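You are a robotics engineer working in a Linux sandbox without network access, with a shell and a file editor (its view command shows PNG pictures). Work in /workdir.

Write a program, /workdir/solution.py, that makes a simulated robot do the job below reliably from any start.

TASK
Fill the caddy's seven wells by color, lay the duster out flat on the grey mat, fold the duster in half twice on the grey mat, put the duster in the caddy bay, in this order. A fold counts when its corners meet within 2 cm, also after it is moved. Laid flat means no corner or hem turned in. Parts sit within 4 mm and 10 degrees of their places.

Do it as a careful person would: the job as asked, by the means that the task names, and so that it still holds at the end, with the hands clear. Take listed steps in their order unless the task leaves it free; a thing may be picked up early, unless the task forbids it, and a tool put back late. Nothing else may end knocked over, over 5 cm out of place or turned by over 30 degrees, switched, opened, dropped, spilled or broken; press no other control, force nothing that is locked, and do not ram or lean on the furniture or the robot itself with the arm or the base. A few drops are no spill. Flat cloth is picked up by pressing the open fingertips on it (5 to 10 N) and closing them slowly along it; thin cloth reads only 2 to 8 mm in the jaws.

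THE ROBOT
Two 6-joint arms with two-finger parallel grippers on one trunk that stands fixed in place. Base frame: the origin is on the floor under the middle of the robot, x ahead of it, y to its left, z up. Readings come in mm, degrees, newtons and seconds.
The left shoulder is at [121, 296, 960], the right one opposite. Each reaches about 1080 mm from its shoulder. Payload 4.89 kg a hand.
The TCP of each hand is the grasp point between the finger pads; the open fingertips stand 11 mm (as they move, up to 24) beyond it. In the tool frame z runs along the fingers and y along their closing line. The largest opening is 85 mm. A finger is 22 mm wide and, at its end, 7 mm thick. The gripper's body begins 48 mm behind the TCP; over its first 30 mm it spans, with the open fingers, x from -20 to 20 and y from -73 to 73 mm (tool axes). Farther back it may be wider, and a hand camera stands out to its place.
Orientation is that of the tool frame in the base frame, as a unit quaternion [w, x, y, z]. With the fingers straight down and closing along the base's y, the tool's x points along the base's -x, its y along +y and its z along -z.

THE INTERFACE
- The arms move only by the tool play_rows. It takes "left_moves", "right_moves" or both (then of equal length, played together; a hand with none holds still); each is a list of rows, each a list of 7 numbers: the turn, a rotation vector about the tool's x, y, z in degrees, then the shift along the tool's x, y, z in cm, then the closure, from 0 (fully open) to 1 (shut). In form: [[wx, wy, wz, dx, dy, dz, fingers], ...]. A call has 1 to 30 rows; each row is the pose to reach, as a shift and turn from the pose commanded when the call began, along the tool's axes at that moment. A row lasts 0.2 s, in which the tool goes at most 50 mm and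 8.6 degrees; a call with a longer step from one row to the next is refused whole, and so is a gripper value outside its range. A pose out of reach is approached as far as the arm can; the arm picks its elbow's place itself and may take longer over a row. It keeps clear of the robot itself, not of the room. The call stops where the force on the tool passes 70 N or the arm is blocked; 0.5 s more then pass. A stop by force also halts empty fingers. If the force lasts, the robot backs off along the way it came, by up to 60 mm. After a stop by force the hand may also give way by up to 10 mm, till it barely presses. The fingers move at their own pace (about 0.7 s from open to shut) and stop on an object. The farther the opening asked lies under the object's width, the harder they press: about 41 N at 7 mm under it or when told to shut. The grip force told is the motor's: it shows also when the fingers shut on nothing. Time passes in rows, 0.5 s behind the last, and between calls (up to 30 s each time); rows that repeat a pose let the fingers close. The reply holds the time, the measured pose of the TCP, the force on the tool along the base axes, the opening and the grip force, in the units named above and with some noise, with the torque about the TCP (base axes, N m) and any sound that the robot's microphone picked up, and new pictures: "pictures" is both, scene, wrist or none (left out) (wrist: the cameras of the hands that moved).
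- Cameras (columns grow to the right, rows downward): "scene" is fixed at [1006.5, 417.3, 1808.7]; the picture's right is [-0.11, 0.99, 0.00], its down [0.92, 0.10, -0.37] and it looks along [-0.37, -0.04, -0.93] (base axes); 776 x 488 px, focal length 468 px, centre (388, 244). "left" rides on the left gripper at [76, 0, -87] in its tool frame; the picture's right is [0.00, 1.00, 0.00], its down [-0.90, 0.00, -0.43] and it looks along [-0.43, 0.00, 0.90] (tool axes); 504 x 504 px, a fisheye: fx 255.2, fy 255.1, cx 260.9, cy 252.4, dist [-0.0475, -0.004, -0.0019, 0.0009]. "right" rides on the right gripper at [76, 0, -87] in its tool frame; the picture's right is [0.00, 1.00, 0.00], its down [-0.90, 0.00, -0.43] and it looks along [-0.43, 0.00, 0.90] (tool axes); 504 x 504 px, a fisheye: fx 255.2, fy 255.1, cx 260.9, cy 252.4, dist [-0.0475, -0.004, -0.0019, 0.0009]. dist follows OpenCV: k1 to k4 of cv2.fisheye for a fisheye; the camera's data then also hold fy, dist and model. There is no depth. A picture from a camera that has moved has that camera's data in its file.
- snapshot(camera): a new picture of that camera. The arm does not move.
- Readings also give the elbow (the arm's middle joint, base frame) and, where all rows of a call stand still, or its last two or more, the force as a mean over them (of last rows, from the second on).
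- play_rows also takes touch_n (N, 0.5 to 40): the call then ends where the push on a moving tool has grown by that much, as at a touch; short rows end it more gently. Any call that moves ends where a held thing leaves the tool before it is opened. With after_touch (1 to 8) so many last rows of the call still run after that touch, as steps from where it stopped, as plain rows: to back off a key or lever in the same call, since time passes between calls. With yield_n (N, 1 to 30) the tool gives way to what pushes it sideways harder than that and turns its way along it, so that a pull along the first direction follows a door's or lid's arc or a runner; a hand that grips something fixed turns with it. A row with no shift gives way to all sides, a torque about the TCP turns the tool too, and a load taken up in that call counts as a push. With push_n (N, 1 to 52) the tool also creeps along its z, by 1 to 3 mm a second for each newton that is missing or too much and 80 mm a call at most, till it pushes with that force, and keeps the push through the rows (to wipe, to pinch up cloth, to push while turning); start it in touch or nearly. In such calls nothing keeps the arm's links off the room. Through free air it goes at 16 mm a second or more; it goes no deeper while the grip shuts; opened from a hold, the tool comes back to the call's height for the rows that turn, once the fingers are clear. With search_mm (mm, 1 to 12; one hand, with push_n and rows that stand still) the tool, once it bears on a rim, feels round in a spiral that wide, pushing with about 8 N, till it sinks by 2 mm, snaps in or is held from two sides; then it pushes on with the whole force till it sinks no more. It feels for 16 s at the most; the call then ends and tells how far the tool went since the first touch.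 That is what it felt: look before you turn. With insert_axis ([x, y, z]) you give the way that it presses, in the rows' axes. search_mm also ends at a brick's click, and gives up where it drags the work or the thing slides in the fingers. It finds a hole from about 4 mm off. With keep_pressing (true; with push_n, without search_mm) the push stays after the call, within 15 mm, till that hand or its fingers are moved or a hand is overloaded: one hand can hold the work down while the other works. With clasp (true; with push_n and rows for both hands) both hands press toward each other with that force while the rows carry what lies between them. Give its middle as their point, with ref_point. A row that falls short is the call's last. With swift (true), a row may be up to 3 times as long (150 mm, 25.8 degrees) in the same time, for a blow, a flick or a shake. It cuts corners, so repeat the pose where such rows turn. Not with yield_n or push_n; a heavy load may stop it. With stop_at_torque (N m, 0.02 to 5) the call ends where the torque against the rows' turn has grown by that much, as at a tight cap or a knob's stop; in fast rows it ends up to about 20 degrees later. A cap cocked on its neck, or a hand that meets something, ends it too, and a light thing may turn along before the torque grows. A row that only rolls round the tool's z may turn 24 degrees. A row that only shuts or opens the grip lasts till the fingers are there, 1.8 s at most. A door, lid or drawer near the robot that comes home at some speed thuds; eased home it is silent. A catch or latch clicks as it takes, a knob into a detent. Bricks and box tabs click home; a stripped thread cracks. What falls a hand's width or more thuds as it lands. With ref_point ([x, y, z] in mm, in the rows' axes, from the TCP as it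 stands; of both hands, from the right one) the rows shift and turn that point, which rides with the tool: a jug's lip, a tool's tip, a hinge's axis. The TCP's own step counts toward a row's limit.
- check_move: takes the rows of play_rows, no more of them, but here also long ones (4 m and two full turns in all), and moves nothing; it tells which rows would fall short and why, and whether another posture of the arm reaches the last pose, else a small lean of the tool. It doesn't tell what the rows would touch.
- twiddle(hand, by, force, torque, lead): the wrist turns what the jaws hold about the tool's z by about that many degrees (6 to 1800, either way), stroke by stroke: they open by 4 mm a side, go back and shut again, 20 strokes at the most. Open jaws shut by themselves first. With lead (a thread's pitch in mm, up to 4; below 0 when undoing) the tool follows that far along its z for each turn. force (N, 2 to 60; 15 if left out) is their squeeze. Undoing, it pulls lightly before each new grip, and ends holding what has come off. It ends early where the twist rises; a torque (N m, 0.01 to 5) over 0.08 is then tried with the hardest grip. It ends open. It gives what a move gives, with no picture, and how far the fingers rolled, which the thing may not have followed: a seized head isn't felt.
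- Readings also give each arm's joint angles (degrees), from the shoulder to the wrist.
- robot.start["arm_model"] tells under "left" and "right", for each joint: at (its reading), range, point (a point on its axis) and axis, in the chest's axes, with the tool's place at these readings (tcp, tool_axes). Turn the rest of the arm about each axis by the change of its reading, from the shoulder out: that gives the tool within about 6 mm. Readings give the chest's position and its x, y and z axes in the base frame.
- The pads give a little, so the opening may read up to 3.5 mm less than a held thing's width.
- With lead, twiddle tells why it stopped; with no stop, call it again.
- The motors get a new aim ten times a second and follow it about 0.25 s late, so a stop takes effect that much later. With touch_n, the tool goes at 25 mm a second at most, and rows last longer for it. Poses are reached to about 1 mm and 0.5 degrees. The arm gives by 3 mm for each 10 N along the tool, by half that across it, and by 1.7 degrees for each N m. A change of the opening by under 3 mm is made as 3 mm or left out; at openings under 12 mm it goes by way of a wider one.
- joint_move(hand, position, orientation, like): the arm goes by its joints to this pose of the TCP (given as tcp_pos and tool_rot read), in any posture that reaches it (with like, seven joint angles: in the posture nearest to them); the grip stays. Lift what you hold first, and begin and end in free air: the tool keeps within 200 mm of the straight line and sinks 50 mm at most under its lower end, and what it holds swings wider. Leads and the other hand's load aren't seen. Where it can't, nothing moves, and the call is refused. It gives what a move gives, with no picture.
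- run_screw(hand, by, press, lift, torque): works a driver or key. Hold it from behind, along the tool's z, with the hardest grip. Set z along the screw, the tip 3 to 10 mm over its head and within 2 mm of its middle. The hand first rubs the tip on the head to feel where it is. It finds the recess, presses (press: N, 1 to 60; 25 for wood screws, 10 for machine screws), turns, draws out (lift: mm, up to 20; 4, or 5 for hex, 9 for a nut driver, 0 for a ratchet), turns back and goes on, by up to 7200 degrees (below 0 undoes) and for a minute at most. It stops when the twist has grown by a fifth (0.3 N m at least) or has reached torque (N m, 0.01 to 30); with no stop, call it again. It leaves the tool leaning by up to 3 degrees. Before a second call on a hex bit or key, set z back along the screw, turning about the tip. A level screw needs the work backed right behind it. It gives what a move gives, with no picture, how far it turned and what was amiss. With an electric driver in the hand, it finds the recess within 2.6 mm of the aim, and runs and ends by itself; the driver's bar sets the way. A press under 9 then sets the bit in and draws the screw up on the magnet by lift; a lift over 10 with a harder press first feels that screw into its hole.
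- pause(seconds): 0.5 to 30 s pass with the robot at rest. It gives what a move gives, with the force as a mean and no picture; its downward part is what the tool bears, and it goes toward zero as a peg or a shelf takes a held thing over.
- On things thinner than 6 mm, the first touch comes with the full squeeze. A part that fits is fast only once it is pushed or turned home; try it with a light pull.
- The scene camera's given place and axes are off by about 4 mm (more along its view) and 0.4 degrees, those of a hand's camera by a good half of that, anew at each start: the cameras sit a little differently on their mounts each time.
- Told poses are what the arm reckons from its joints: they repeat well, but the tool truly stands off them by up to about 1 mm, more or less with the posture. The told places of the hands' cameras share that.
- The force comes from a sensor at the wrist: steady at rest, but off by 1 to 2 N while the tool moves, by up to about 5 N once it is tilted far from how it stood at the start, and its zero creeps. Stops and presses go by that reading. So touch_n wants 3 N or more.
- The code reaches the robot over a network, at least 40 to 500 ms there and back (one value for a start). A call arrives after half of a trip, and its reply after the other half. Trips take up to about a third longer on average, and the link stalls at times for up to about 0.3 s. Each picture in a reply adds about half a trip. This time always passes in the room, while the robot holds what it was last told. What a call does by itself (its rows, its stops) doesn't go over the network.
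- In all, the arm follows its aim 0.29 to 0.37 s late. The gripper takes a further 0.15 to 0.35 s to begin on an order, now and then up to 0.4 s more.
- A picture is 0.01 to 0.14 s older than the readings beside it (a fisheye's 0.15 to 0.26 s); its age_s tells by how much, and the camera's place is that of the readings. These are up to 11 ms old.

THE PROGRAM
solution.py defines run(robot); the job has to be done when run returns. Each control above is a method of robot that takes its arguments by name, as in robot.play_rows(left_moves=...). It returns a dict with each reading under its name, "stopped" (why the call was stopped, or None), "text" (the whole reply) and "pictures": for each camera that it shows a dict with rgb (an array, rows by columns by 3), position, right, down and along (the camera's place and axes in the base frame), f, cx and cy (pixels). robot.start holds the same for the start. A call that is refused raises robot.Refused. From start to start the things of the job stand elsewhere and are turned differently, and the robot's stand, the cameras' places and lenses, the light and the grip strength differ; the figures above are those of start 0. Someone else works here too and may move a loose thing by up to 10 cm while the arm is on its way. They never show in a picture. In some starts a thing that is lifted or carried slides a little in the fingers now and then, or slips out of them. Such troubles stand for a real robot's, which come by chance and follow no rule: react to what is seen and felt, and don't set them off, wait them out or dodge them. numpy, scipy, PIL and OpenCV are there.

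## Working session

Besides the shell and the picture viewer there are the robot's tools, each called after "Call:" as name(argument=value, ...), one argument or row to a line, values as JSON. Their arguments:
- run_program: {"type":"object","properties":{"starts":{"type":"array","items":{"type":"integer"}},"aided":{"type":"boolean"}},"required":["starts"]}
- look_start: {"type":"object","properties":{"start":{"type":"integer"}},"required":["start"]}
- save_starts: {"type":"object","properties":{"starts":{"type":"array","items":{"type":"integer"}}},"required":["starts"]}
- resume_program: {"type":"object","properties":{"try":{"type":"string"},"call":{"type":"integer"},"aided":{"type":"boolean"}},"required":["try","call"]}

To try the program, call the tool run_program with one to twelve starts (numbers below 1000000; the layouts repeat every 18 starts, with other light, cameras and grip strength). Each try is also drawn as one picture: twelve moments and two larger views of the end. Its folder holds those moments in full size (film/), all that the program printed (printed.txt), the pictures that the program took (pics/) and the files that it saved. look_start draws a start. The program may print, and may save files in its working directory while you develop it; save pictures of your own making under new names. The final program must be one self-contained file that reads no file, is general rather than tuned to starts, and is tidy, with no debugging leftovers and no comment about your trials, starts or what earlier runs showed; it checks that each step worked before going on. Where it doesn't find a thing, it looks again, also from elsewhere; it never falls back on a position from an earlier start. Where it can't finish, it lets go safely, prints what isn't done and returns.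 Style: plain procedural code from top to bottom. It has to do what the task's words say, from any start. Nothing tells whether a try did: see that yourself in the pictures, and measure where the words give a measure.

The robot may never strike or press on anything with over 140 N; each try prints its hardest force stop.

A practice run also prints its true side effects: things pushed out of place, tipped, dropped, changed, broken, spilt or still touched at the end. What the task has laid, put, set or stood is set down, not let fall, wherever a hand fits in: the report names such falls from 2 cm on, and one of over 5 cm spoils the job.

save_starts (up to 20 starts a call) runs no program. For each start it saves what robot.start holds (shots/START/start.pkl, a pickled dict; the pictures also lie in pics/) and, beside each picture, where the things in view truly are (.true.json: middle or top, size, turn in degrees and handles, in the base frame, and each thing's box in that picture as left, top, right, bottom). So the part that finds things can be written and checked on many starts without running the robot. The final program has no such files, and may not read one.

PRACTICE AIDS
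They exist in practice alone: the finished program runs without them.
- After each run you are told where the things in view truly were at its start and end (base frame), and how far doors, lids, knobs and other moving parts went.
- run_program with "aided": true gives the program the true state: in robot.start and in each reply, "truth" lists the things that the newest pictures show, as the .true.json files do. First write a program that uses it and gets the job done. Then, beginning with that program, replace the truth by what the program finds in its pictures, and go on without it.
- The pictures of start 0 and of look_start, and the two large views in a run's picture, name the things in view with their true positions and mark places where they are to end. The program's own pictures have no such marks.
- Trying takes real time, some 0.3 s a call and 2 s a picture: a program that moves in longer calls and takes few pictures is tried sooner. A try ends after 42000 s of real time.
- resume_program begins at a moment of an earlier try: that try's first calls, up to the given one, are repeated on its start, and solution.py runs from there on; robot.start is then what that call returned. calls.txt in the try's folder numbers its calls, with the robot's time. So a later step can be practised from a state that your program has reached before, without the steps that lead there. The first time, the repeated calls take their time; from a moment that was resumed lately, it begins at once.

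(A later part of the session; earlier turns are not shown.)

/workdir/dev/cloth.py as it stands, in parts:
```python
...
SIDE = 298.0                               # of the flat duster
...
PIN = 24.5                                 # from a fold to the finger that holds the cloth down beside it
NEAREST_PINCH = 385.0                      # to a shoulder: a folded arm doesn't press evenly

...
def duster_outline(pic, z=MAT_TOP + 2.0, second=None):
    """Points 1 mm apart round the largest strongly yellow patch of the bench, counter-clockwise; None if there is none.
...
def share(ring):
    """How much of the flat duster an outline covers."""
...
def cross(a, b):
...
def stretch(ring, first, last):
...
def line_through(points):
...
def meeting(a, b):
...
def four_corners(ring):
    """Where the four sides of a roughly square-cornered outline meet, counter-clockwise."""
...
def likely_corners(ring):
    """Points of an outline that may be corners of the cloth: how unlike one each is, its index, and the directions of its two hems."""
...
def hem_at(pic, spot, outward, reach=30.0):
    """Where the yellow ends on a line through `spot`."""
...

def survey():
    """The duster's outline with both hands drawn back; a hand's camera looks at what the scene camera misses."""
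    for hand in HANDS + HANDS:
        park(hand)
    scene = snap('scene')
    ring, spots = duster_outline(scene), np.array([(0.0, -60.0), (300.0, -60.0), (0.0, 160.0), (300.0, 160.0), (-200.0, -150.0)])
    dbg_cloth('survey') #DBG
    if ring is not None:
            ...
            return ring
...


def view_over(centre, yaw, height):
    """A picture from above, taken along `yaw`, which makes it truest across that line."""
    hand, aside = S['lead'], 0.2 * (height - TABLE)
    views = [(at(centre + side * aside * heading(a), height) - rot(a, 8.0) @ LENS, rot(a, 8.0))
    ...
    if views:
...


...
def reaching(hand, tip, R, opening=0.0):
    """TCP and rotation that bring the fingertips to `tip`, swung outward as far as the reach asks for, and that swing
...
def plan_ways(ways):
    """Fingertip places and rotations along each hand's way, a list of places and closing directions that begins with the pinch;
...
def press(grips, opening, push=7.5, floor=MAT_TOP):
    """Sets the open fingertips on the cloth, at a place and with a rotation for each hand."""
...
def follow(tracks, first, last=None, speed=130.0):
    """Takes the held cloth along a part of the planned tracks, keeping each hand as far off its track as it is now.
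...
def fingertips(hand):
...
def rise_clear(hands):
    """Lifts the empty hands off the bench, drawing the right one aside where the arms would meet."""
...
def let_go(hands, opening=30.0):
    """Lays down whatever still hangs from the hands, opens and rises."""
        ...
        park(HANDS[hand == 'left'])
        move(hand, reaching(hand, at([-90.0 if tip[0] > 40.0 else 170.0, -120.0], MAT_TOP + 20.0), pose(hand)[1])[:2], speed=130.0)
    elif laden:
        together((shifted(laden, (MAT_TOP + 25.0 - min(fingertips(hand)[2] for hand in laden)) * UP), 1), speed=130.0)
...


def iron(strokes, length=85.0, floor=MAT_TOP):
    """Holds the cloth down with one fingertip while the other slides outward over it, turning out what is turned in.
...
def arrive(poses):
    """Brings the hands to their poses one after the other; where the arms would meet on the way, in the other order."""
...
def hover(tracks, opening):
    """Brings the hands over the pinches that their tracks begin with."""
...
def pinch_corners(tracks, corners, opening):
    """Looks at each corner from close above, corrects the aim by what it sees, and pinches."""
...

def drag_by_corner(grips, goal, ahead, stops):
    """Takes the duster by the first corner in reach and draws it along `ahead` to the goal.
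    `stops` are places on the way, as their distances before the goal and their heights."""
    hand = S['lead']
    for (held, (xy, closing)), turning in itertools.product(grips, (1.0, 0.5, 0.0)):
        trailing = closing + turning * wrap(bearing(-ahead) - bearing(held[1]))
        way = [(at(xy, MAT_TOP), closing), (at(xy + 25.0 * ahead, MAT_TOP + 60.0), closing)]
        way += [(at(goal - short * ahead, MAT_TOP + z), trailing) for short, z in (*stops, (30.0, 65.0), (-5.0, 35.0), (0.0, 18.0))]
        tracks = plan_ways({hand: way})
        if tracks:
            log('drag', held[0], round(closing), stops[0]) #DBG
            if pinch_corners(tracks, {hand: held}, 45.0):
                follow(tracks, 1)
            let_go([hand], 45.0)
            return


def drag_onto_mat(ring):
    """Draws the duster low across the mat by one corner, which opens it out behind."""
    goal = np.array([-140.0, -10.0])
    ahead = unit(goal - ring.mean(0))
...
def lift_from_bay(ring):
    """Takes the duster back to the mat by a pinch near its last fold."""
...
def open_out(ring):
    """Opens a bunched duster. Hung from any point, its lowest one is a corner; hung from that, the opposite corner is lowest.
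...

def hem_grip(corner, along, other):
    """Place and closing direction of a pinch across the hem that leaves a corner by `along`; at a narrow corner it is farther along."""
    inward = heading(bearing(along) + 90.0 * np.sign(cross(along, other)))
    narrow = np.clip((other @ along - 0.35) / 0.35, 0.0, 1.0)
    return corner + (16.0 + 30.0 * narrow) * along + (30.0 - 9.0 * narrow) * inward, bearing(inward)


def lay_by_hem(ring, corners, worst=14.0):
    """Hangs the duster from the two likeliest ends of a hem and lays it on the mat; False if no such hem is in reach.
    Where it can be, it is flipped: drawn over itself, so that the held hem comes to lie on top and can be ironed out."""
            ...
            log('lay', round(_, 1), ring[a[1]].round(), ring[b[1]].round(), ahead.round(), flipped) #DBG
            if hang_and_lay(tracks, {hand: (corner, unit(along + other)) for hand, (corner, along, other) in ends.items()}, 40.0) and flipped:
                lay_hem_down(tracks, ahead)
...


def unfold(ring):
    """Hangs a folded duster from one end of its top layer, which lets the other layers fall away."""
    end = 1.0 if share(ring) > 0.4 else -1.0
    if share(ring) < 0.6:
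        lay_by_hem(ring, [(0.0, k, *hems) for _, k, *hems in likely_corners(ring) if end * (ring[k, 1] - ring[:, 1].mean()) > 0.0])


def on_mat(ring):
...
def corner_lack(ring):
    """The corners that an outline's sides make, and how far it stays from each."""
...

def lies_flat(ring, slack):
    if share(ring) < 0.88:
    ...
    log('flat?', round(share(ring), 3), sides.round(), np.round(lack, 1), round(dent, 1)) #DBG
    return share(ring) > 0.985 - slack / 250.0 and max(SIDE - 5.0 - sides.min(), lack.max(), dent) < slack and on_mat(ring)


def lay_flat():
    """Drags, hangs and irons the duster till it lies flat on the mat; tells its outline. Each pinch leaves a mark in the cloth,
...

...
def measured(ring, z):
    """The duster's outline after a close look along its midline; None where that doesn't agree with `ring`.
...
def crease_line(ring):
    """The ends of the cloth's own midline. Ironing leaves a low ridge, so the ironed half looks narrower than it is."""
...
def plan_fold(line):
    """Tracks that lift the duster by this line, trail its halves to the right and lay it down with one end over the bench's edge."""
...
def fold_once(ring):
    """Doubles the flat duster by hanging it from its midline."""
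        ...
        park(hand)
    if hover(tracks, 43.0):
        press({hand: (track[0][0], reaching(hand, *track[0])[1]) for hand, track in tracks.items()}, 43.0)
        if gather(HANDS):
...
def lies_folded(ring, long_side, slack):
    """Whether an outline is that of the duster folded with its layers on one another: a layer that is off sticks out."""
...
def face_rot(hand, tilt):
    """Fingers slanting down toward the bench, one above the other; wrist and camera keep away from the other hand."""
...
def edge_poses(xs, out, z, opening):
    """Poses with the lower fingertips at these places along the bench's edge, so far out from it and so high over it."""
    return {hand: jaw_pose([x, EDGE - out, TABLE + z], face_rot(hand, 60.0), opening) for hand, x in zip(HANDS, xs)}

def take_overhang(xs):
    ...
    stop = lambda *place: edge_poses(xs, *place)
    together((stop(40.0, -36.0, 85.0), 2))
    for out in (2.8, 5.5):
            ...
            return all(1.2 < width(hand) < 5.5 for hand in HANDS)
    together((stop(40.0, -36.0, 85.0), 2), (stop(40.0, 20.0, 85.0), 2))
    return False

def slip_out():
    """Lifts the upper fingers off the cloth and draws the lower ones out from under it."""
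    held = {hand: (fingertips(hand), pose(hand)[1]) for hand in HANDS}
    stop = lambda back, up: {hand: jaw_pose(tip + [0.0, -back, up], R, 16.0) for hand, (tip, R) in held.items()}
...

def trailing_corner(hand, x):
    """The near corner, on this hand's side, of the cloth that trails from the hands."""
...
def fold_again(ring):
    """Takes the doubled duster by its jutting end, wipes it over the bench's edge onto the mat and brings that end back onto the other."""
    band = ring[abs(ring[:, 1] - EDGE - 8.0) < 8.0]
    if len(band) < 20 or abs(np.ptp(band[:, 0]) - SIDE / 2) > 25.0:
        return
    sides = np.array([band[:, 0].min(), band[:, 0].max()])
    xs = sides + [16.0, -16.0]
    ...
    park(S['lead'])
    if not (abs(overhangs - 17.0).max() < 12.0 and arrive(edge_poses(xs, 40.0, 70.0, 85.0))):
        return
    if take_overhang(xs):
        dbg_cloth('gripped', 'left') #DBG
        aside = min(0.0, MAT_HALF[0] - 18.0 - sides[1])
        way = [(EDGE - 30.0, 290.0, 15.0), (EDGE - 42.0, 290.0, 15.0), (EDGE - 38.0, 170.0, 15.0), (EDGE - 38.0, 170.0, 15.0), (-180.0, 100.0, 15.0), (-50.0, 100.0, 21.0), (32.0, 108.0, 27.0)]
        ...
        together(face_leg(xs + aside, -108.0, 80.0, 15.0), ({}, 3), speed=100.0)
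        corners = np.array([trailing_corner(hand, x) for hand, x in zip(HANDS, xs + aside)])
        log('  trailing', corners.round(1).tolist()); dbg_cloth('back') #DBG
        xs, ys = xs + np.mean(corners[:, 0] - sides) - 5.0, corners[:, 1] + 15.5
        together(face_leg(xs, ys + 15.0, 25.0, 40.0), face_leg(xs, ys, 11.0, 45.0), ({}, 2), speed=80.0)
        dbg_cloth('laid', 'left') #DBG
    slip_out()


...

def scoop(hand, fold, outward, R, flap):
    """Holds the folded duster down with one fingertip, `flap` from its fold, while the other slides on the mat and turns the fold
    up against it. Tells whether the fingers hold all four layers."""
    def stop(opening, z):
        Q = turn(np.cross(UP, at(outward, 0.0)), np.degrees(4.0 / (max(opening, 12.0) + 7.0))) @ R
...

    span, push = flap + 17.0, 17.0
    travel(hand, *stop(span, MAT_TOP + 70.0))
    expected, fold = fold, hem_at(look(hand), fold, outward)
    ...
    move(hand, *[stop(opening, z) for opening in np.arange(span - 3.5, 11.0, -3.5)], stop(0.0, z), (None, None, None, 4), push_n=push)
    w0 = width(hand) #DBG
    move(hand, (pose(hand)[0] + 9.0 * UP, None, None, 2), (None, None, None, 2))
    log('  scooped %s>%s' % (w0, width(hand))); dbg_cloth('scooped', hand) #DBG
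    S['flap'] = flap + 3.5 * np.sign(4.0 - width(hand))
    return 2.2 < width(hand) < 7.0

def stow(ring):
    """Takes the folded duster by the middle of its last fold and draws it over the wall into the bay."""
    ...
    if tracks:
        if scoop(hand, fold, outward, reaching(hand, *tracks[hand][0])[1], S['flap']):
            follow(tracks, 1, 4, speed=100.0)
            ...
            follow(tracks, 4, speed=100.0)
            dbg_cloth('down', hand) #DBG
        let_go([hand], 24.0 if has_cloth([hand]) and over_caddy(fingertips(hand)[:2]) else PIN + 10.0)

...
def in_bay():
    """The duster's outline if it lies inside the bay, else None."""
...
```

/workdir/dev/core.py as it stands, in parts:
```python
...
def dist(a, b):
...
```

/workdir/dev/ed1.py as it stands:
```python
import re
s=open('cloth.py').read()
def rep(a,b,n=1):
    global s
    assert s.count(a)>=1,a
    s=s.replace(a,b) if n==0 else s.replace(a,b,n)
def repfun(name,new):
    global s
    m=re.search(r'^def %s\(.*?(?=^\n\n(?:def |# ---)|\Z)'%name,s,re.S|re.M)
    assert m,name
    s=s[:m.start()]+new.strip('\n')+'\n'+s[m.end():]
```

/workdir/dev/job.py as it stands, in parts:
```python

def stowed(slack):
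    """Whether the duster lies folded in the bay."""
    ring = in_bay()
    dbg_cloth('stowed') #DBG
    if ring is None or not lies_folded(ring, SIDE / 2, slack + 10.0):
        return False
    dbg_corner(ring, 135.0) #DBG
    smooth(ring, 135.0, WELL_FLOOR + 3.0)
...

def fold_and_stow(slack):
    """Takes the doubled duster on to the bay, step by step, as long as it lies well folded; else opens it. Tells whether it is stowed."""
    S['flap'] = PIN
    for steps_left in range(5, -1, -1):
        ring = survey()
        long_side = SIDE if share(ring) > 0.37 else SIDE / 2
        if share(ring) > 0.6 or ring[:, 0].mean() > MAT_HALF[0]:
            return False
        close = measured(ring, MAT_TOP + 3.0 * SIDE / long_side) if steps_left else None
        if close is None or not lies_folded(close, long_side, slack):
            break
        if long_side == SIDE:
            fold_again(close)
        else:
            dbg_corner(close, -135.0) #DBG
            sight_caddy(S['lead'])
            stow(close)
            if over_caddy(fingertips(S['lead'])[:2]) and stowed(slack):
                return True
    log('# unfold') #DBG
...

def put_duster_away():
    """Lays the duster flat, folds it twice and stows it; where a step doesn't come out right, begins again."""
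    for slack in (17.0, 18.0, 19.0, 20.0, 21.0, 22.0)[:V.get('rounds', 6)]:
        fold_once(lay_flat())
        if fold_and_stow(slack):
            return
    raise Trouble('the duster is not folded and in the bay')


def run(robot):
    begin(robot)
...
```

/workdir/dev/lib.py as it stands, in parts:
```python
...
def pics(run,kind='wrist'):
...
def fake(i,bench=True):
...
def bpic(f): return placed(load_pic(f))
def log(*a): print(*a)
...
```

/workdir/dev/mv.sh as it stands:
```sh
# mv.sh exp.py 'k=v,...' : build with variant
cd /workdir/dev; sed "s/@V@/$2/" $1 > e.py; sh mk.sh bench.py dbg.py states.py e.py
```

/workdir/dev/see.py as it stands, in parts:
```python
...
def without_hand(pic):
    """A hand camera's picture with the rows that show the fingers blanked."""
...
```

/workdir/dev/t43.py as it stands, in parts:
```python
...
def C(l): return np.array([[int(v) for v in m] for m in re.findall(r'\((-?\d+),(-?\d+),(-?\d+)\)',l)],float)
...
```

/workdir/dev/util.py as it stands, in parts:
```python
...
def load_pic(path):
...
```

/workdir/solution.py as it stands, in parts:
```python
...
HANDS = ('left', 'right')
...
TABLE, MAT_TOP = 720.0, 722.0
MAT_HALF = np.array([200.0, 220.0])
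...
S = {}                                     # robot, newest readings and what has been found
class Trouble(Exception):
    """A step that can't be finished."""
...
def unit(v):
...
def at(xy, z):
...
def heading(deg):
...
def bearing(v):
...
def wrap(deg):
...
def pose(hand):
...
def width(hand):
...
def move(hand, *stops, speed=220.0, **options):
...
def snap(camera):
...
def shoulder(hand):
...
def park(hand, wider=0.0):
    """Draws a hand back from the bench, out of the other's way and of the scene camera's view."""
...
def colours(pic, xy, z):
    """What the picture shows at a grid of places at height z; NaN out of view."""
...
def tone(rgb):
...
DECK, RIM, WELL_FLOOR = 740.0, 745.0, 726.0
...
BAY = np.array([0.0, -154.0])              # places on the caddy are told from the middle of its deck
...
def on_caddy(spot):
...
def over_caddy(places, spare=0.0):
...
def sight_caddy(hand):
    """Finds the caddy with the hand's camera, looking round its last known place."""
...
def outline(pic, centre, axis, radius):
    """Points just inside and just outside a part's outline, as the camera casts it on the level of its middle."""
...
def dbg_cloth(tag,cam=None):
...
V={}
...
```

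```bash
cd /workdir/dev; cat > t45.py <<'E'
# flat close look: lack per physical corner vs. fold-1 error
from t43 import *
def local_lack(ring,corner):
    k=np.argmin(dist(ring,corner))
    m=meeting(line_through(stretch(ring,k+20,k+75)),line_through(stretch(ring,k-75,k-20)))
    return dist(ring,m).min()
ims=[]
for run in sys.argv[1:]:
    for d in sorted(glob.glob('/workdir/runs/%s_start*/'%run)):
        s=int(re.search(r'start(\d+)',d)[1]); fake(s); L=open(d+'log.txt').readlines()
        P=[]
        for f in pics(d):
            if abs(load_pic(f)['position'][2]-1100)<6:
                p=without_hand(bpic(f)); r=duster_outline(p)
                if r is not None and share(r)>.88: P.append((p,r))
        ix=[i for i,l in enumerate(L) if 'TRUE flat' in l]
        for i,(p,r) in zip(ix,P):
            c=C(L[i]); e=C(next(l for l in L[i:] if 'TRUE survey' in l)); q,lk=corner_lack(r)
            near=np.argsort(e[:,1])[:2]; far=np.argsort(e[:,1])[2:]; j=[np.argmin(dist(q,x)) for x in c]
            o=''
            for nm,pr in (('near',near),('far',far)):
                err=np.linalg.norm(e[pr[0]]-e[pr[1]])
                o+=' %s %2d lack %s local %s z %s |'%(nm,err,[int(lk[j[k]]) for k in pr],[int(local_lack(r,q[j[k]])) for k in pr],[int(c[k,2]) for k in pr])
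            print(s,o,round(share(r),3))
E
python3 t45.py 145 152 153
```

```text
162  near 25 lack [1, 12] local [4, 11] z [1, 12] | far  8 lack [4, 3] local [7, 4] z [1, 1] | 0.972
163  near  8 lack [5, 0] local [0, 1] z [1, 3] | far  7 lack [1, 0] local [7, 3] z [5, 10] | 0.968
164  near  4 lack [1, 8] local [1, 16] z [4, 1] | far 14 lack [7, 2] local [4, 1] z [1, 10] | 0.988
165  near 18 lack [2, 0] local [5, 3] z [3, 9] | far 13 lack [3, 0] local [2, 1] z [6, 2] | 0.954
166  near  9 lack [1, 4] local [1, 8] z [1, 1] | far  7 lack [4, 0] local [3, 2] z [1, 8] | 0.951
167  near  5 lack [1, 3] local [3, 3] z [4, 1] | far  6 lack [3, 3] local [5, 5] z [1, 1] | 0.991
168  near  2 lack [3, 3] local [1, 3] z [1, 1] | far  6 lack [4, 1] local [9, 4] z [1, 7] | 0.998
169  near  6 lack [3, 3] local [1, 0] z [4, 1] | far 13 lack [4, 3] local [2, 1] z [10, 6] | 0.974
170  near  6 lack [5, 2] local [9, 3] z [3, 1] | far  8 lack [6, 1] local [7, 6] z [1, 8] | 1.0
171  near 14 lack [3, 11] local [3, 11] z [1, 1] | far 15 lack [0, 2] local [2, 0] z [10, 3] | 0.949
172  near 11 lack [3, 7] local [5, 12] z [1, 1] | far 12 lack [4, 9] local [3, 3] z [7, 13] | 0.962
173  near  8 lack [2, 7] local [2, 4] z [4, 1] | far 20 lack [0, 5] local [0, 1] z [11, 1] | 0.966
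174  near  7 lack [4, 1] local [0, 0] z [1, 5] | far 31 lack [1, 1] local [1, 5] z [9, 3] | 0.969
175  near 12 lack [3, 8] local [1, 12] z [3, 2] | far  6 lack [6, 1] local [4, 3] z [1, 6] | 0.946
176  near 11 lack [5, 13] local [1, 8] z [6, 10] | far 10 lack [5, 1] local [3, 1] z [6, 6] | 0.947
177  near 18 lack [0, 2] local [2, 2] z [2, 10] | far 10 lack [5, 4] local [0, 4] z [5, 1] | 0.929
178  near 11 lack [7, 1] local [11, 3] z [1, 10] | far  7 lack [6, 7] local [3, 2] z [13, 4] | 0.97
179  near 15 lack [2, 8] local [0, 4] z [5, 1] | far 10 lack [7, 0] local [3, 3] z [1, 7] | 0.95
180  near 16 lack [2, 10] local [0, 0] z [3, 1] | far 10 lack [8, 3] local [7, 9] z [1, 12] | 0.947
181  near 19 lack [2, 3] local [0, 4] z [6, 8] | far 11 lack [0, 2] local [3, 2] z [12, 17] | 0.972
182  near 13 lack [6, 0] local [5, 1] z [1, 7] | far  6 lack [3, 0] local [2, 2] z [9, 6] | 0.966
184  near 13 lack [0, 5] local [1, 3] z [5, 1] | far  1 lack [5, 5] local [3, 8] z [1, 1] | 0.978
185  near  5 lack [1, 4] local [4, 1] z [5, 1] | far  6 lack [1, 0] local [1, 0] z [6, 8] | 0.959
186  near  9 lack [3, 5] local [1, 3] z [1, 1] | far 25 lack [1, 5] local [8, 4] z [3, 1] | 0.958
187  near  1 lack [4, 3] local [4, 1] z [1, 9] | far 16 lack [2, 0] local [3, 9] z [10, 8] | 0.943
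189  near  5 lack [0, 3] local [4, 3] z [3, 1] | far  7 lack [7, 8] local [6, 7] z [3, 1] | 0.971
190  near  6 lack [3, 1] local [4, 1] z [2, 1] | far  9 lack [1, 1] local [8, 2] z [6, 7] | 0.979
191  near 11 lack [4, 3] local [1, 2] z [4, 13] | far 14 lack [3, 7] local [8, 14] z [14, 1] | 0.997
191  near  6 lack [7, 6] local [0, 5] z [8, 1] | far 13 lack [2, 4] local [7, 5] z [3, 1] | 0.983
193  near 13 lack [2, 3] local [4, 1] z [7, 3] | far  5 lack [3, 1] local [5, 1] z [1, 6] | 0.984
193  near  9 lack [12, 4] local [3, 8] z [1, 7] | far 25 lack [1, 5] local [4, 3] z [1, 1] | 0.948
194  near 35 lack [4, 13] local [2, 15] z [1, 10] | far 12 lack [4, 15] local [1, 14] z [6, 1] | 0.952
194  near 19 lack [2, 7] local [5, 4] z [1, 13] | far  5 lack [10, 6] local [7, 3] z [1, 17] | 0.948
195  near 25 lack [6, 3] local [3, 0] z [3, 7] | far  5 lack [3, 0] local [3, 3] z [1, 1] | 0.941
196  near  9 lack [3, 2] local [3, 0] z [1, 5] | far  7 lack [1, 1] local [4, 3] z [1, 9] | 0.979
```

```bash
cd /workdir/dev; cat > ed.py <<'E'
exec(open('ed1.py').read())
rep("hand, aside = S['lead'], 0.2 * (height - TABLE)","hand, aside = S['lead'], 0.4 * (height - CLOSE_LOOK)")
rep("NEAREST_PINCH = 385.0 ","CLOSE_LOOK = 915.0                         # height of a hand's camera with its fingers just clear of the parts\nNEAREST_PINCH = 385.0 ")
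rep('''def survey():''','''def hem_inside(pic, corner, along, inward, z):
    """How far inside a corner of the folded duster another layer ends, whose hem shows as a thin dark line near the direction `along`."""
    onward, offset = np.meshgrid(np.arange(8.0, 48.0), np.arange(0.0, 55.0, 0.5), indexing='ij')
    lines = []
    for slant in np.arange(-0.3, 0.31, 0.04):
        places = corner + onward[..., None] * along + (offset + slant * (onward - 8.0))[..., None] * inward
        darkness = ndimage.gaussian_filter(tone(colours(pic, places, z)[..., :2].mean(2)), 2.0, order=(0, 2))
        lines.append(np.percentile(np.nan_to_num(darkness), 35, axis=0))
    lines = np.max(lines, axis=0)
    return offset[0, (lines > 0.0035) & (lines == ndimage.maximum_filter1d(lines, 17))].max(initial=0.0)


def survey():''')
rep('''        move(hand, reaching(hand, at([-90.0 if tip[0] > 40.0 else 170.0, -120.0], MAT_TOP + 20.0), pose(hand)[1])[:2], speed=130.0)
''','''        goals = [reaching(hand, at([20.0, -20.0] + 150.0 * heading(yaw), MAT_TOP + 20.0), pose(hand)[1]) for yaw in range(0, 360, 30)]
        move(hand, max(goals, key=lambda goal: dist(goal[0], tip) - goal[2])[:2], speed=130.0)
''')
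repfun('drag_by_corner','''
def drag_by_corner(grips, goal, ahead, stops):
    """Takes the duster by the first corner that the hand reaches and gets hold of, and draws it along `ahead` to the goal.
    `stops` are places on the way, as their distances before the goal and their heights."""
    hand, missed = S['lead'], []
    for (held, (xy, closing)), turning in itertools.product(grips, (1.0, 0.5, 0.0)):
        trailing = closing + turning * wrap(bearing(-ahead) - bearing(held[1]))
        way = [(at(xy, MAT_TOP), closing), (at(xy + 25.0 * ahead, MAT_TOP + 60.0), closing)]
        way += [(at(goal - short * ahead, MAT_TOP + z), trailing) for short, z in (*stops, (30.0, 65.0), (-5.0, 35.0), (0.0, 18.0))]
        tracks = len(missed) < 3 and closing not in missed and plan_ways({hand: way})
        if tracks:
            log('drag', held[0], round(closing), stops[0]) #DBG
            pinched = pinch_corners(tracks, {hand: held}, 45.0)
            if pinched:
                follow(tracks, 1)
            let_go([hand], 45.0)
            if pinched:
                return
            missed.append(closing)
''')
repfun('hem_grip','''
def hem_grip(corner, along, other):
    """Place and closing direction of a pinch across the hem that leaves a corner by `along`.
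    It is farther along at a narrow corner, and at one that is off the bench."""
    inward = heading(bearing(along) + 90.0 * np.sign(cross(along, other)))
    narrow = np.clip((other @ along - 0.35) / 0.35, 0.0, 1.0)
    spots = corner + np.arange(16.0 + 30.0 * narrow, 70.0, 4.0)[:, None] * along + (V['inside'] - (V['inside'] - 21.0) * narrow) * inward
    return next(filter(room_to_pinch, spots), spots[0]), bearing(inward)
''')
rep("in ends.items()}, 40.0) and flipped","in ends.items()}, V['hem']) and flipped")
repfun('unfold','''
def unfold(ring):
    """Hangs a folded duster from the loose end of its top layer, which lets the other layers fall away; False if that is out of reach."""
    creased = np.array([3.0, 3.0 * (share(ring) < 0.4)])
    return lay_by_hem(ring, [(creased @ (ring[k] > ring.mean(0)), k, *hems) for _, k, *hems in likely_corners(ring)])
''')
rep('''def lies_flat(''','''def iron_corners(ring, slack):
    """Irons outward over each corner that is turned in; False if there is none in reach."""
    quad, lacks = corner_lack(ring)
    ironed = False
    for corner, lack in zip(quad[lacks > slack], lacks[lacks > slack]):
        outward = unit(corner - quad.mean(0))
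        held, length = corner - (2.0 * lack + 32.0) * outward, min(2.0 * lack + 40.0, 85.0)
        for hand in sorted(HANDS, key=lambda hand: abs(dist(shoulder(hand), held) - 650.0)):
            tracks = plan_ways({hand: [(at(held + along * outward, MAT_TOP), bearing(outward)) for along in (7.0, length / 2)]})
            if tracks and hover(tracks, 14.0):
                log('#i%d' % lack) #DBG
                iron({hand: (held, outward, max((reaching(hand, *stop) for stop in tracks[hand]), key=lambda found: found[2])[1])}, length)
                rise_clear([hand])
                park(hand)
                ironed = True
                break
    return ironed


def lies_flat(''')
rep("max(SIDE - 5.0 - sides.min(), lack.max(), dent) < slack and on_mat(ring)","max(SIDE - 8.0 - sides.min(), lack.max(), dent - 2.0) < slack and on_mat(ring)")
repfun('lay_flat','''
def lay_flat(folded):
    """Drags, hangs and irons the duster till it lies flat on the mat; tells its outline.
    The longer it gets no flatter, the more freely the corners are chosen; once it is nearly flat, the worst ones are taken."""
    chance, widest, stalls, slack, touched_up = np.random.default_rng(int(S['now']['clock'])), 0.0, 0, 10.0, False
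    S['ironed'] = np.zeros(2)
    while S['now']['clock'] < V['until']:
        ring = survey()
        if lies_flat(ring, slack):
            ring = measured(ring, MAT_TOP + 2.0)
            if ring is not None and corner_lack(ring)[1].max() < slack + 1.0 and plan_fold(crease_line(ring)):
                return ring
            ring = survey()
        touched_up = not touched_up and share(ring) > 0.92 and on_mat(ring) and iron_corners(ring, slack - 1.0)
        if touched_up:
            continue
        slack = min(slack + 0.6 * (share(ring) > 0.92), 14.0)
        stalls = 0 if share(ring) > widest + 0.03 else stalls + 1
        widest = max(widest, share(ring))
        corners = [((flaw if share(ring) < 0.92 else max(3.0 - flaw, 0.0)) + min(stalls, 2) * chance.random(), *rest) for flaw, *rest in likely_corners(ring)]
        if cv2.pointPolygonTest(np.float32(ring), tuple(on_caddy(BAY)), True) > 20.0:
            lift_from_bay(ring)
        elif ring[:, 0].mean() > MAT_HALF[0]:
            drag_onto_mat(ring)
        elif folded and share(ring) < 0.6 and unfold(ring):
            folded = False
        elif share(ring) < (0.7 if stalls % 4 == 3 else 0.33) or not lay_by_hem(ring, corners, 14.0 if share(ring) > 0.42 else 7.0):
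            open_out(ring)
            widest, folded = 0.0, False
    raise Trouble('the duster does not lie flat')
''')
rep("if hover(tracks, 43.0):\n        press({hand: (track[0][0], reaching(hand, *track[0])[1]) for hand, track in tracks.items()}, 43.0)","if hover(tracks, V['ridge']):\n        press({hand: (track[0][0], reaching(hand, *track[0])[1]) for hand, track in tracks.items()}, V['ridge'])")
rep("face_rot(hand, 60.0), opening)","face_rot(hand, 50.0 if S['oblique'] else 60.0), opening)")
rep("stop(40.0, -36.0, 85.0)","stop(35.0, -36.0, 85.0)",0)
rep("stop(40.0, 20.0, 85.0)","stop(35.0, 20.0, 85.0)")
rep("edge_poses(xs, 40.0, 70.0, 85.0)","edge_poses(xs, 35.0, 70.0, 85.0)")
repfun('trailing_corner','''
def trailing_corner(pic, x, outward):
    """The near corner, on the side toward `outward`, of the cloth that trails from the hands."""
    end = hem_at(pic, np.array([x, -193.0]), heading(-90.0), 45.0)
    side = hem_at(pic, end + 15.0 * outward + [0.0, 18.0], outward, 35.0)
    return np.array([side[0], hem_at(pic, np.array([side[0], end[1]]) - 14.0 * outward, heading(-90.0), 15.0)[1]])
''')
rep('''brings that end back onto the other."""''','''brings that end back onto the other.
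    False where the trailing end, now seen from below, shows a layer that is short."""''')
rep("abs(np.ptp(band[:, 0]) - SIDE / 2) > 25.0:\n        return\n","abs(np.ptp(band[:, 0]) - SIDE / 2) > 25.0:\n        return False\n")
rep("abs(overhangs - 17.0).max() < 12.0 and arrive(edge_poses(xs, 35.0, 70.0, 85.0))):\n        return\n","abs(overhangs - 20.0).max() < 11.0 and arrive(edge_poses(xs, 35.0, 70.0, 85.0))):\n        return False\n    short = 0.0\n")
rep('''        corners = np.array([trailing_corner(hand, x) for hand, x in zip(HANDS, xs + aside)])
''','''        pics = [snap(hand) for hand in HANDS]
        corners = np.array([trailing_corner(pic, x, heading(yaw)) for pic, x, yaw in zip(pics, xs + aside, (180.0, 0.0))])
        short = hem_inside(pics[0], corners[0], heading(90.0), heading(0.0), MAT_TOP + 3.0)
        log('# short', short) #DBG
''')
rep("        dbg_cloth('laid', 'left') #DBG\n    slip_out()\n","    slip_out()\n    return short < 16.0\n")
rep("        dbg_cloth('gripped', 'left') #DBG\n","        dbg_cloth('gripped', 'left') #DBG\n")
rep("def scoop(hand, fold, outward, R, flap):","def scoop(hand, fold, outward, R):")
rep('''with one fingertip, `flap` from its fold, while the other slides on the mat and turns the fold
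    up against it. Tells whether the fingers hold all four layers."""
''','''with one fingertip near its fold, while the other slides on the mat and turns the fold up against it.
    Tells whether the fingers hold just the four layers; where they don't, the next try takes a wider or a narrower flap."""
''')
rep("    span, push = flap + 17.0, 17.0\n","    flap = S['flaps'][-1]\n    span, push = flap + 17.0, 17.0\n")
rep("    w0 = width(hand) #DBG\n","    taken = width(hand)\n")
rep("% (w0, width(hand))","% (taken, width(hand))")
rep('''    S['flap'] = flap + 3.5 * np.sign(4.0 - width(hand))
    return 2.2 < width(hand) < 7.0''','''    S['flaps'].append(flap + 3.5 * np.sign(5.0 - taken))
    return width(hand) > 2.2 and taken < (5.6 if len(S['flaps']) < 4 else 8.5)''')
rep("reaching(hand, *tracks[hand][0])[1], S['flap']):","reaching(hand, *tracks[hand][0])[1]):")
rep("            dbg_cloth('down', hand) #DBG\n","")
repfun('smooth','''
def corners_apart(ring):
    """How far the hems of the stowed duster are seen to end from its outermost loose corner."""
    quad = four_corners(ring)
    k = np.argmax(quad @ heading(135.0))
    hems = np.array([unit(quad[k - 3] - quad[k]), unit(quad[k - 1] - quad[k])])
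    pic = view_over(quad[k] + 15.0 * hems.sum(0), 90.0, CLOSE_LOOK)
    corner = quad[k]
    offsets = [hem_inside(pic, corner, *pair, WELL_FLOOR + 5.0) for pair in (hems, hems[::-1])]
    log('# apart', offsets) #DBG
    return np.hypot(*offsets)
''')
open('cloth.py','w').write(s)

s=open('job.py').read()
repfun('stowed','''
def stowed(slack):
    """Whether the duster lies folded in the bay."""
    ring = in_bay()
    dbg_cloth('stowed') #DBG
    return ring is not None and corners_apart(ring) < 22.0 and lies_folded(ring, SIDE / 2, slack)
''')
repfun('fold_and_stow','''
def fold_and_stow(slack):
    """Takes the doubled duster on to the bay, step by step, as long as it lies well folded. Tells whether it is stowed."""
    S['flaps'] = [PIN]
    for _ in range(6):
        ring = survey()
        long_side = SIDE if share(ring) > 0.37 else SIDE / 2
        if share(ring) > 0.6 or ring[:, 0].mean() > MAT_HALF[0]:
            return False
        ring = measured(ring, MAT_TOP + 3.0 * SIDE / long_side)
        if ring is None or not lies_folded(ring, long_side, slack) or long_side == SIDE and not fold_again(ring):
            return False
        if long_side < SIDE:
            sight_caddy(S['lead'])
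            stow(ring)
            if over_caddy(fingertips(S['lead'])[:2]) and stowed(slack):
                return True
    return False
''')
repfun('put_duster_away','''
def put_duster_away():
    """Lays the duster flat, folds it twice and stows it; where a step doesn't come out right, begins again."""
    for again in itertools.count():
        fold_once(lay_flat(again > 0))
        if fold_and_stow(17.0):
            log('#DONE') #DBG
            if V.get('forever'): continue #DBG
            return
''')
open('job.py','w').write(s)
E
python3 ed.py; sh mv.sh job.py 'wells=0,until=680,forever=1,hem=25.,inside=25.,ridge=25.'; python3 -m pyflakes ../solution.py 2>/dev/null | head
cat > t46.py <<'E'
from lib import *
import lib
lib.V=dict(inside=25.,hem=25.)
lib.hang_and_lay=lambda *a:False; lib.let_go=lambda *a:None
import pickle
for run in ('152','153'):
  for f in sorted(glob.glob('/workdir/runs/%s_start*/rings.pkl'%run))[:7]:
    s=int(re.search(r'start(\d+)',f)[1]); fake(s); S['oblique']=s%18 in(0,2,4,5,8,11,13,17); S['lead']=HANDS[not S['oblique']]; S['caddy']=np.array([508.,42.]),0.
    for clock,tag,ring,C,*_ in pickle.load(open(f,'rb'))[:2]:
        print(s,S['oblique'],tag,end=' '); unfold(ring) or print('NONE')
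E
python3 t46.py
```

```text
174 False 298.0 lay 0.7 [-21.  18.] [ -14. -273.] [0. 1.] True
174 False 149.0 lay 9.2 [ -24. -204.] [ 116. -215.] [0. 1.] True
175 True 298.0 lay 3.5 [58. 11.] [  76. -275.] [-1. -0.] False
175 True 149.0 lay 13.1 [ 48. -58.] [  54. -208.] [-1. -0.] False
176 False 298.0 lay 0.4 [-22.  18.] [ -16. -276.] [0. 1.] True
176 False 149.0 lay 10.9 [-28. -46.] [ -37. -190.] [ 0. -1.] True
177 False 298.0 lay 0.9 [-17.  11.] [ -16. -276.] [0. 1.] True
177 False 149.0 lay 10.8 [-31. -46.] [ -44. -189.] [ 0. -1.] True
178 False 298.0 lay 1.4 [-25.   8.] [ -14. -269.] [0. 1.] True
178 False 149.0 lay 10.9 [ -26. -201.] [ 118. -210.] [0. 1.] True
179 True 298.0 lay 3.1 [54. 20.] [  68. -272.] [-1. -0.] False
179 True 149.0 lay 13.2 [ 42. -52.] [  57. -205.] [-1. -0.] False
180 True 298.0 lay 3.0 [57. 19.] [  61. -274.] [-1. -0.] False
180 True 149.0 lay 13.1 [ 43. -56.] [  49. -204.] [-1. -0.] False
186 False 298.0 lay 0.8 [-17.  18.] [ -15. -270.] [0. 1.] True
186 False 149.0 lay 10.7 [-24. -51.] [ -26. -197.] [ 0. -1.] True
187 False 298.0 lay 1.2 [-20.  16.] [ -15. -266.] [0. 1.] True
187 False 149.0 lay 10.8 [-25. -48.] [ -25. -193.] [0. 1.] True
189 False 298.0 lay 0.9 [-26.  13.] [ -19. -274.] [0. 1.] True
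189 False 149.0 lay 10.8 [-37. -51.] [ -43. -196.] [ 0. -1.] True
190 False 298.0 lay 0.8 [-21.  16.] [ -19. -271.] [0. 1.] True
190 False 149.0 lay 10.6 [-26. -57.] [ -21. -206.] [0. 1.] True
191 True 298.0 lay 3.1 [58. 20.] [  62. -274.] [-1. -0.] False
191 True 298.0 lay 3.1 [58. 20.] [  63. -275.] [-1. -0.] False
193 True 298.0 lay 2.9 [59. 22.] [  58. -273.] [-1. -0.] False
193 True 298.0 lay 2.9 [60. 23.] [  59. -273.] [-1. -0.] False
194 False 298.0 lay 0.4 [-23.  18.] [ -18. -278.] [0. 1.] True
194 False 149.0 lay 10.9 [-23. -57.] [ -17. -202.] [0. 1.] True
```

```bash
cd /workdir/dev; ls; wc -l core.py kin.py see.py parts.py cloth.py bench.py dbg.py states.py job.py ../solution.py; cat job.py; tail -5 ../solution.py; grep -n "^V *=" ../solution.py
```

```text
aid.py
bench.py
cloth.py
cn.py
core.py
dbg.py
ds.pkl
ds.py
e.py
e1.py
e10.py
e11.py
e12.py
e13.py
e14.py
e15.py
e16.py
e17.py
e18.py
e19.py
e2.py
e3.py
e4.py
e5.py
e6.py
e7.py
e8.py
e9.py
ed.py
ed1.py
edge.py
job.py
kin.py
last.py
lays.pkl
lc.sh
lib.py
ls.sh
main.py
mk.sh
mkstates.py
mv.sh
old
old_cloth_1.txt
old_cloth_10.txt
old_cloth_11.txt
old_cloth_12.txt
old_cloth_2.txt
old_cloth_3.txt
old_cloth_4.txt
old_cloth_5.txt
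old_cloth_6.txt
old_cloth_7.txt
old_cloth_8.txt
old_cloth_9.txt
old_edge_1.txt
parts.py
pv.py
rr.sh
sc.py
see.py
show.py
st.py
states.py
sv.py
t1.py
t10.py
t11.py
t12.py
t13.py
t14.py
t15.py
t16.py
t17.py
t18.py
t19.py
t2.py
t20.py
t21.py
t22.py
t23.py
t24.py
t25.py
t25b.py
t26.py
t27.py
t28.py
t29.py
t3.py
t30.py
t31.py
t32.py
t33.py
t34.py
t35.py
t36.py
t37.py
t38.py
t39.py
t3b.py
t3c.py
t4.py
t40.py
t41.py
t42.py
t43.py
t44.py
t45.py
t46.py
t5.py
t6.py
t7.py
t8.py
t9.py
t_det.py
util.py
v.py
wr.py
wv.py
zv.py
   156 core.py
    95 kin.py
   131 see.py
   425 parts.py
   814 cloth.py
    46 bench.py
    68 dbg.py
     1 states.py
    59 job.py
  1795 ../solution.py
  3590 total


def stowed(slack):
    """Whether the duster lies folded in the bay."""
    ring = in_bay()
    dbg_cloth('stowed') #DBG
    return ring is not None and corners_apart(ring) < 22.0 and lies_folded(ring, SIDE / 2, slack)


def fold_and_stow(slack):
    """Takes the doubled duster on to the bay, step by step, as long as it lies well folded. Tells whether it is stowed."""
    S['flaps'] = [PIN]
    for _ in range(6):
        ring = survey()
        long_side = SIDE if share(ring) > 0.37 else SIDE / 2
        if share(ring) > 0.6 or ring[:, 0].mean() > MAT_HALF[0]:
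            return False
        ring = measured(ring, MAT_TOP + 3.0 * SIDE / long_side)
        if ring is None or not lies_folded(ring, long_side, slack) or long_side == SIDE and not fold_again(ring):
            return False
        if long_side < SIDE:
            sight_caddy(S['lead'])
            stow(ring)
            if over_caddy(fingertips(S['lead'])[:2]) and stowed(slack):
                return True
    return False


def put_duster_away():
    """Lays the duster flat, folds it twice and stows it; where a step doesn't come out right, begins again."""
    for again in itertools.count():
        fold_once(lay_flat(again > 0))
        if fold_and_stow(17.0):
            log('#DONE') #DBG
            if V.get('forever'): continue #DBG
            return


def run(robot):
    begin(robot)
    V.update(@V@) #DBG
    try:
        find_bench()
        other = HANDS[S['lead'] == 'left']
        park(other)
        move(other, (None, None, 0.0, 5))
        true_up(other, look(other))
        true_up(S['lead'], look_from(S['lead'], S['caddy'][0], 1000.0, 0.0))
        if V.get('wells', 1): #DBG
            fill_wells(S['lead'])
        log('WELLS'); dbg_parts() #DBG
        true_bench(S['lead'])
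        put_duster_away()
    except Trouble as trouble:
        print('Not done:', trouble)
        log('TROUBLE', trouble) #DBG
    for hand in HANDS + HANDS:
        park(hand)
    log('END', time.time() - T0) #DBG
        print('Not done:', trouble)
        log('TROUBLE', trouble) #DBG
    for hand in HANDS + HANDS:
        park(hand)
    log('END', time.time() - T0) #DBG
1707:V={}
```

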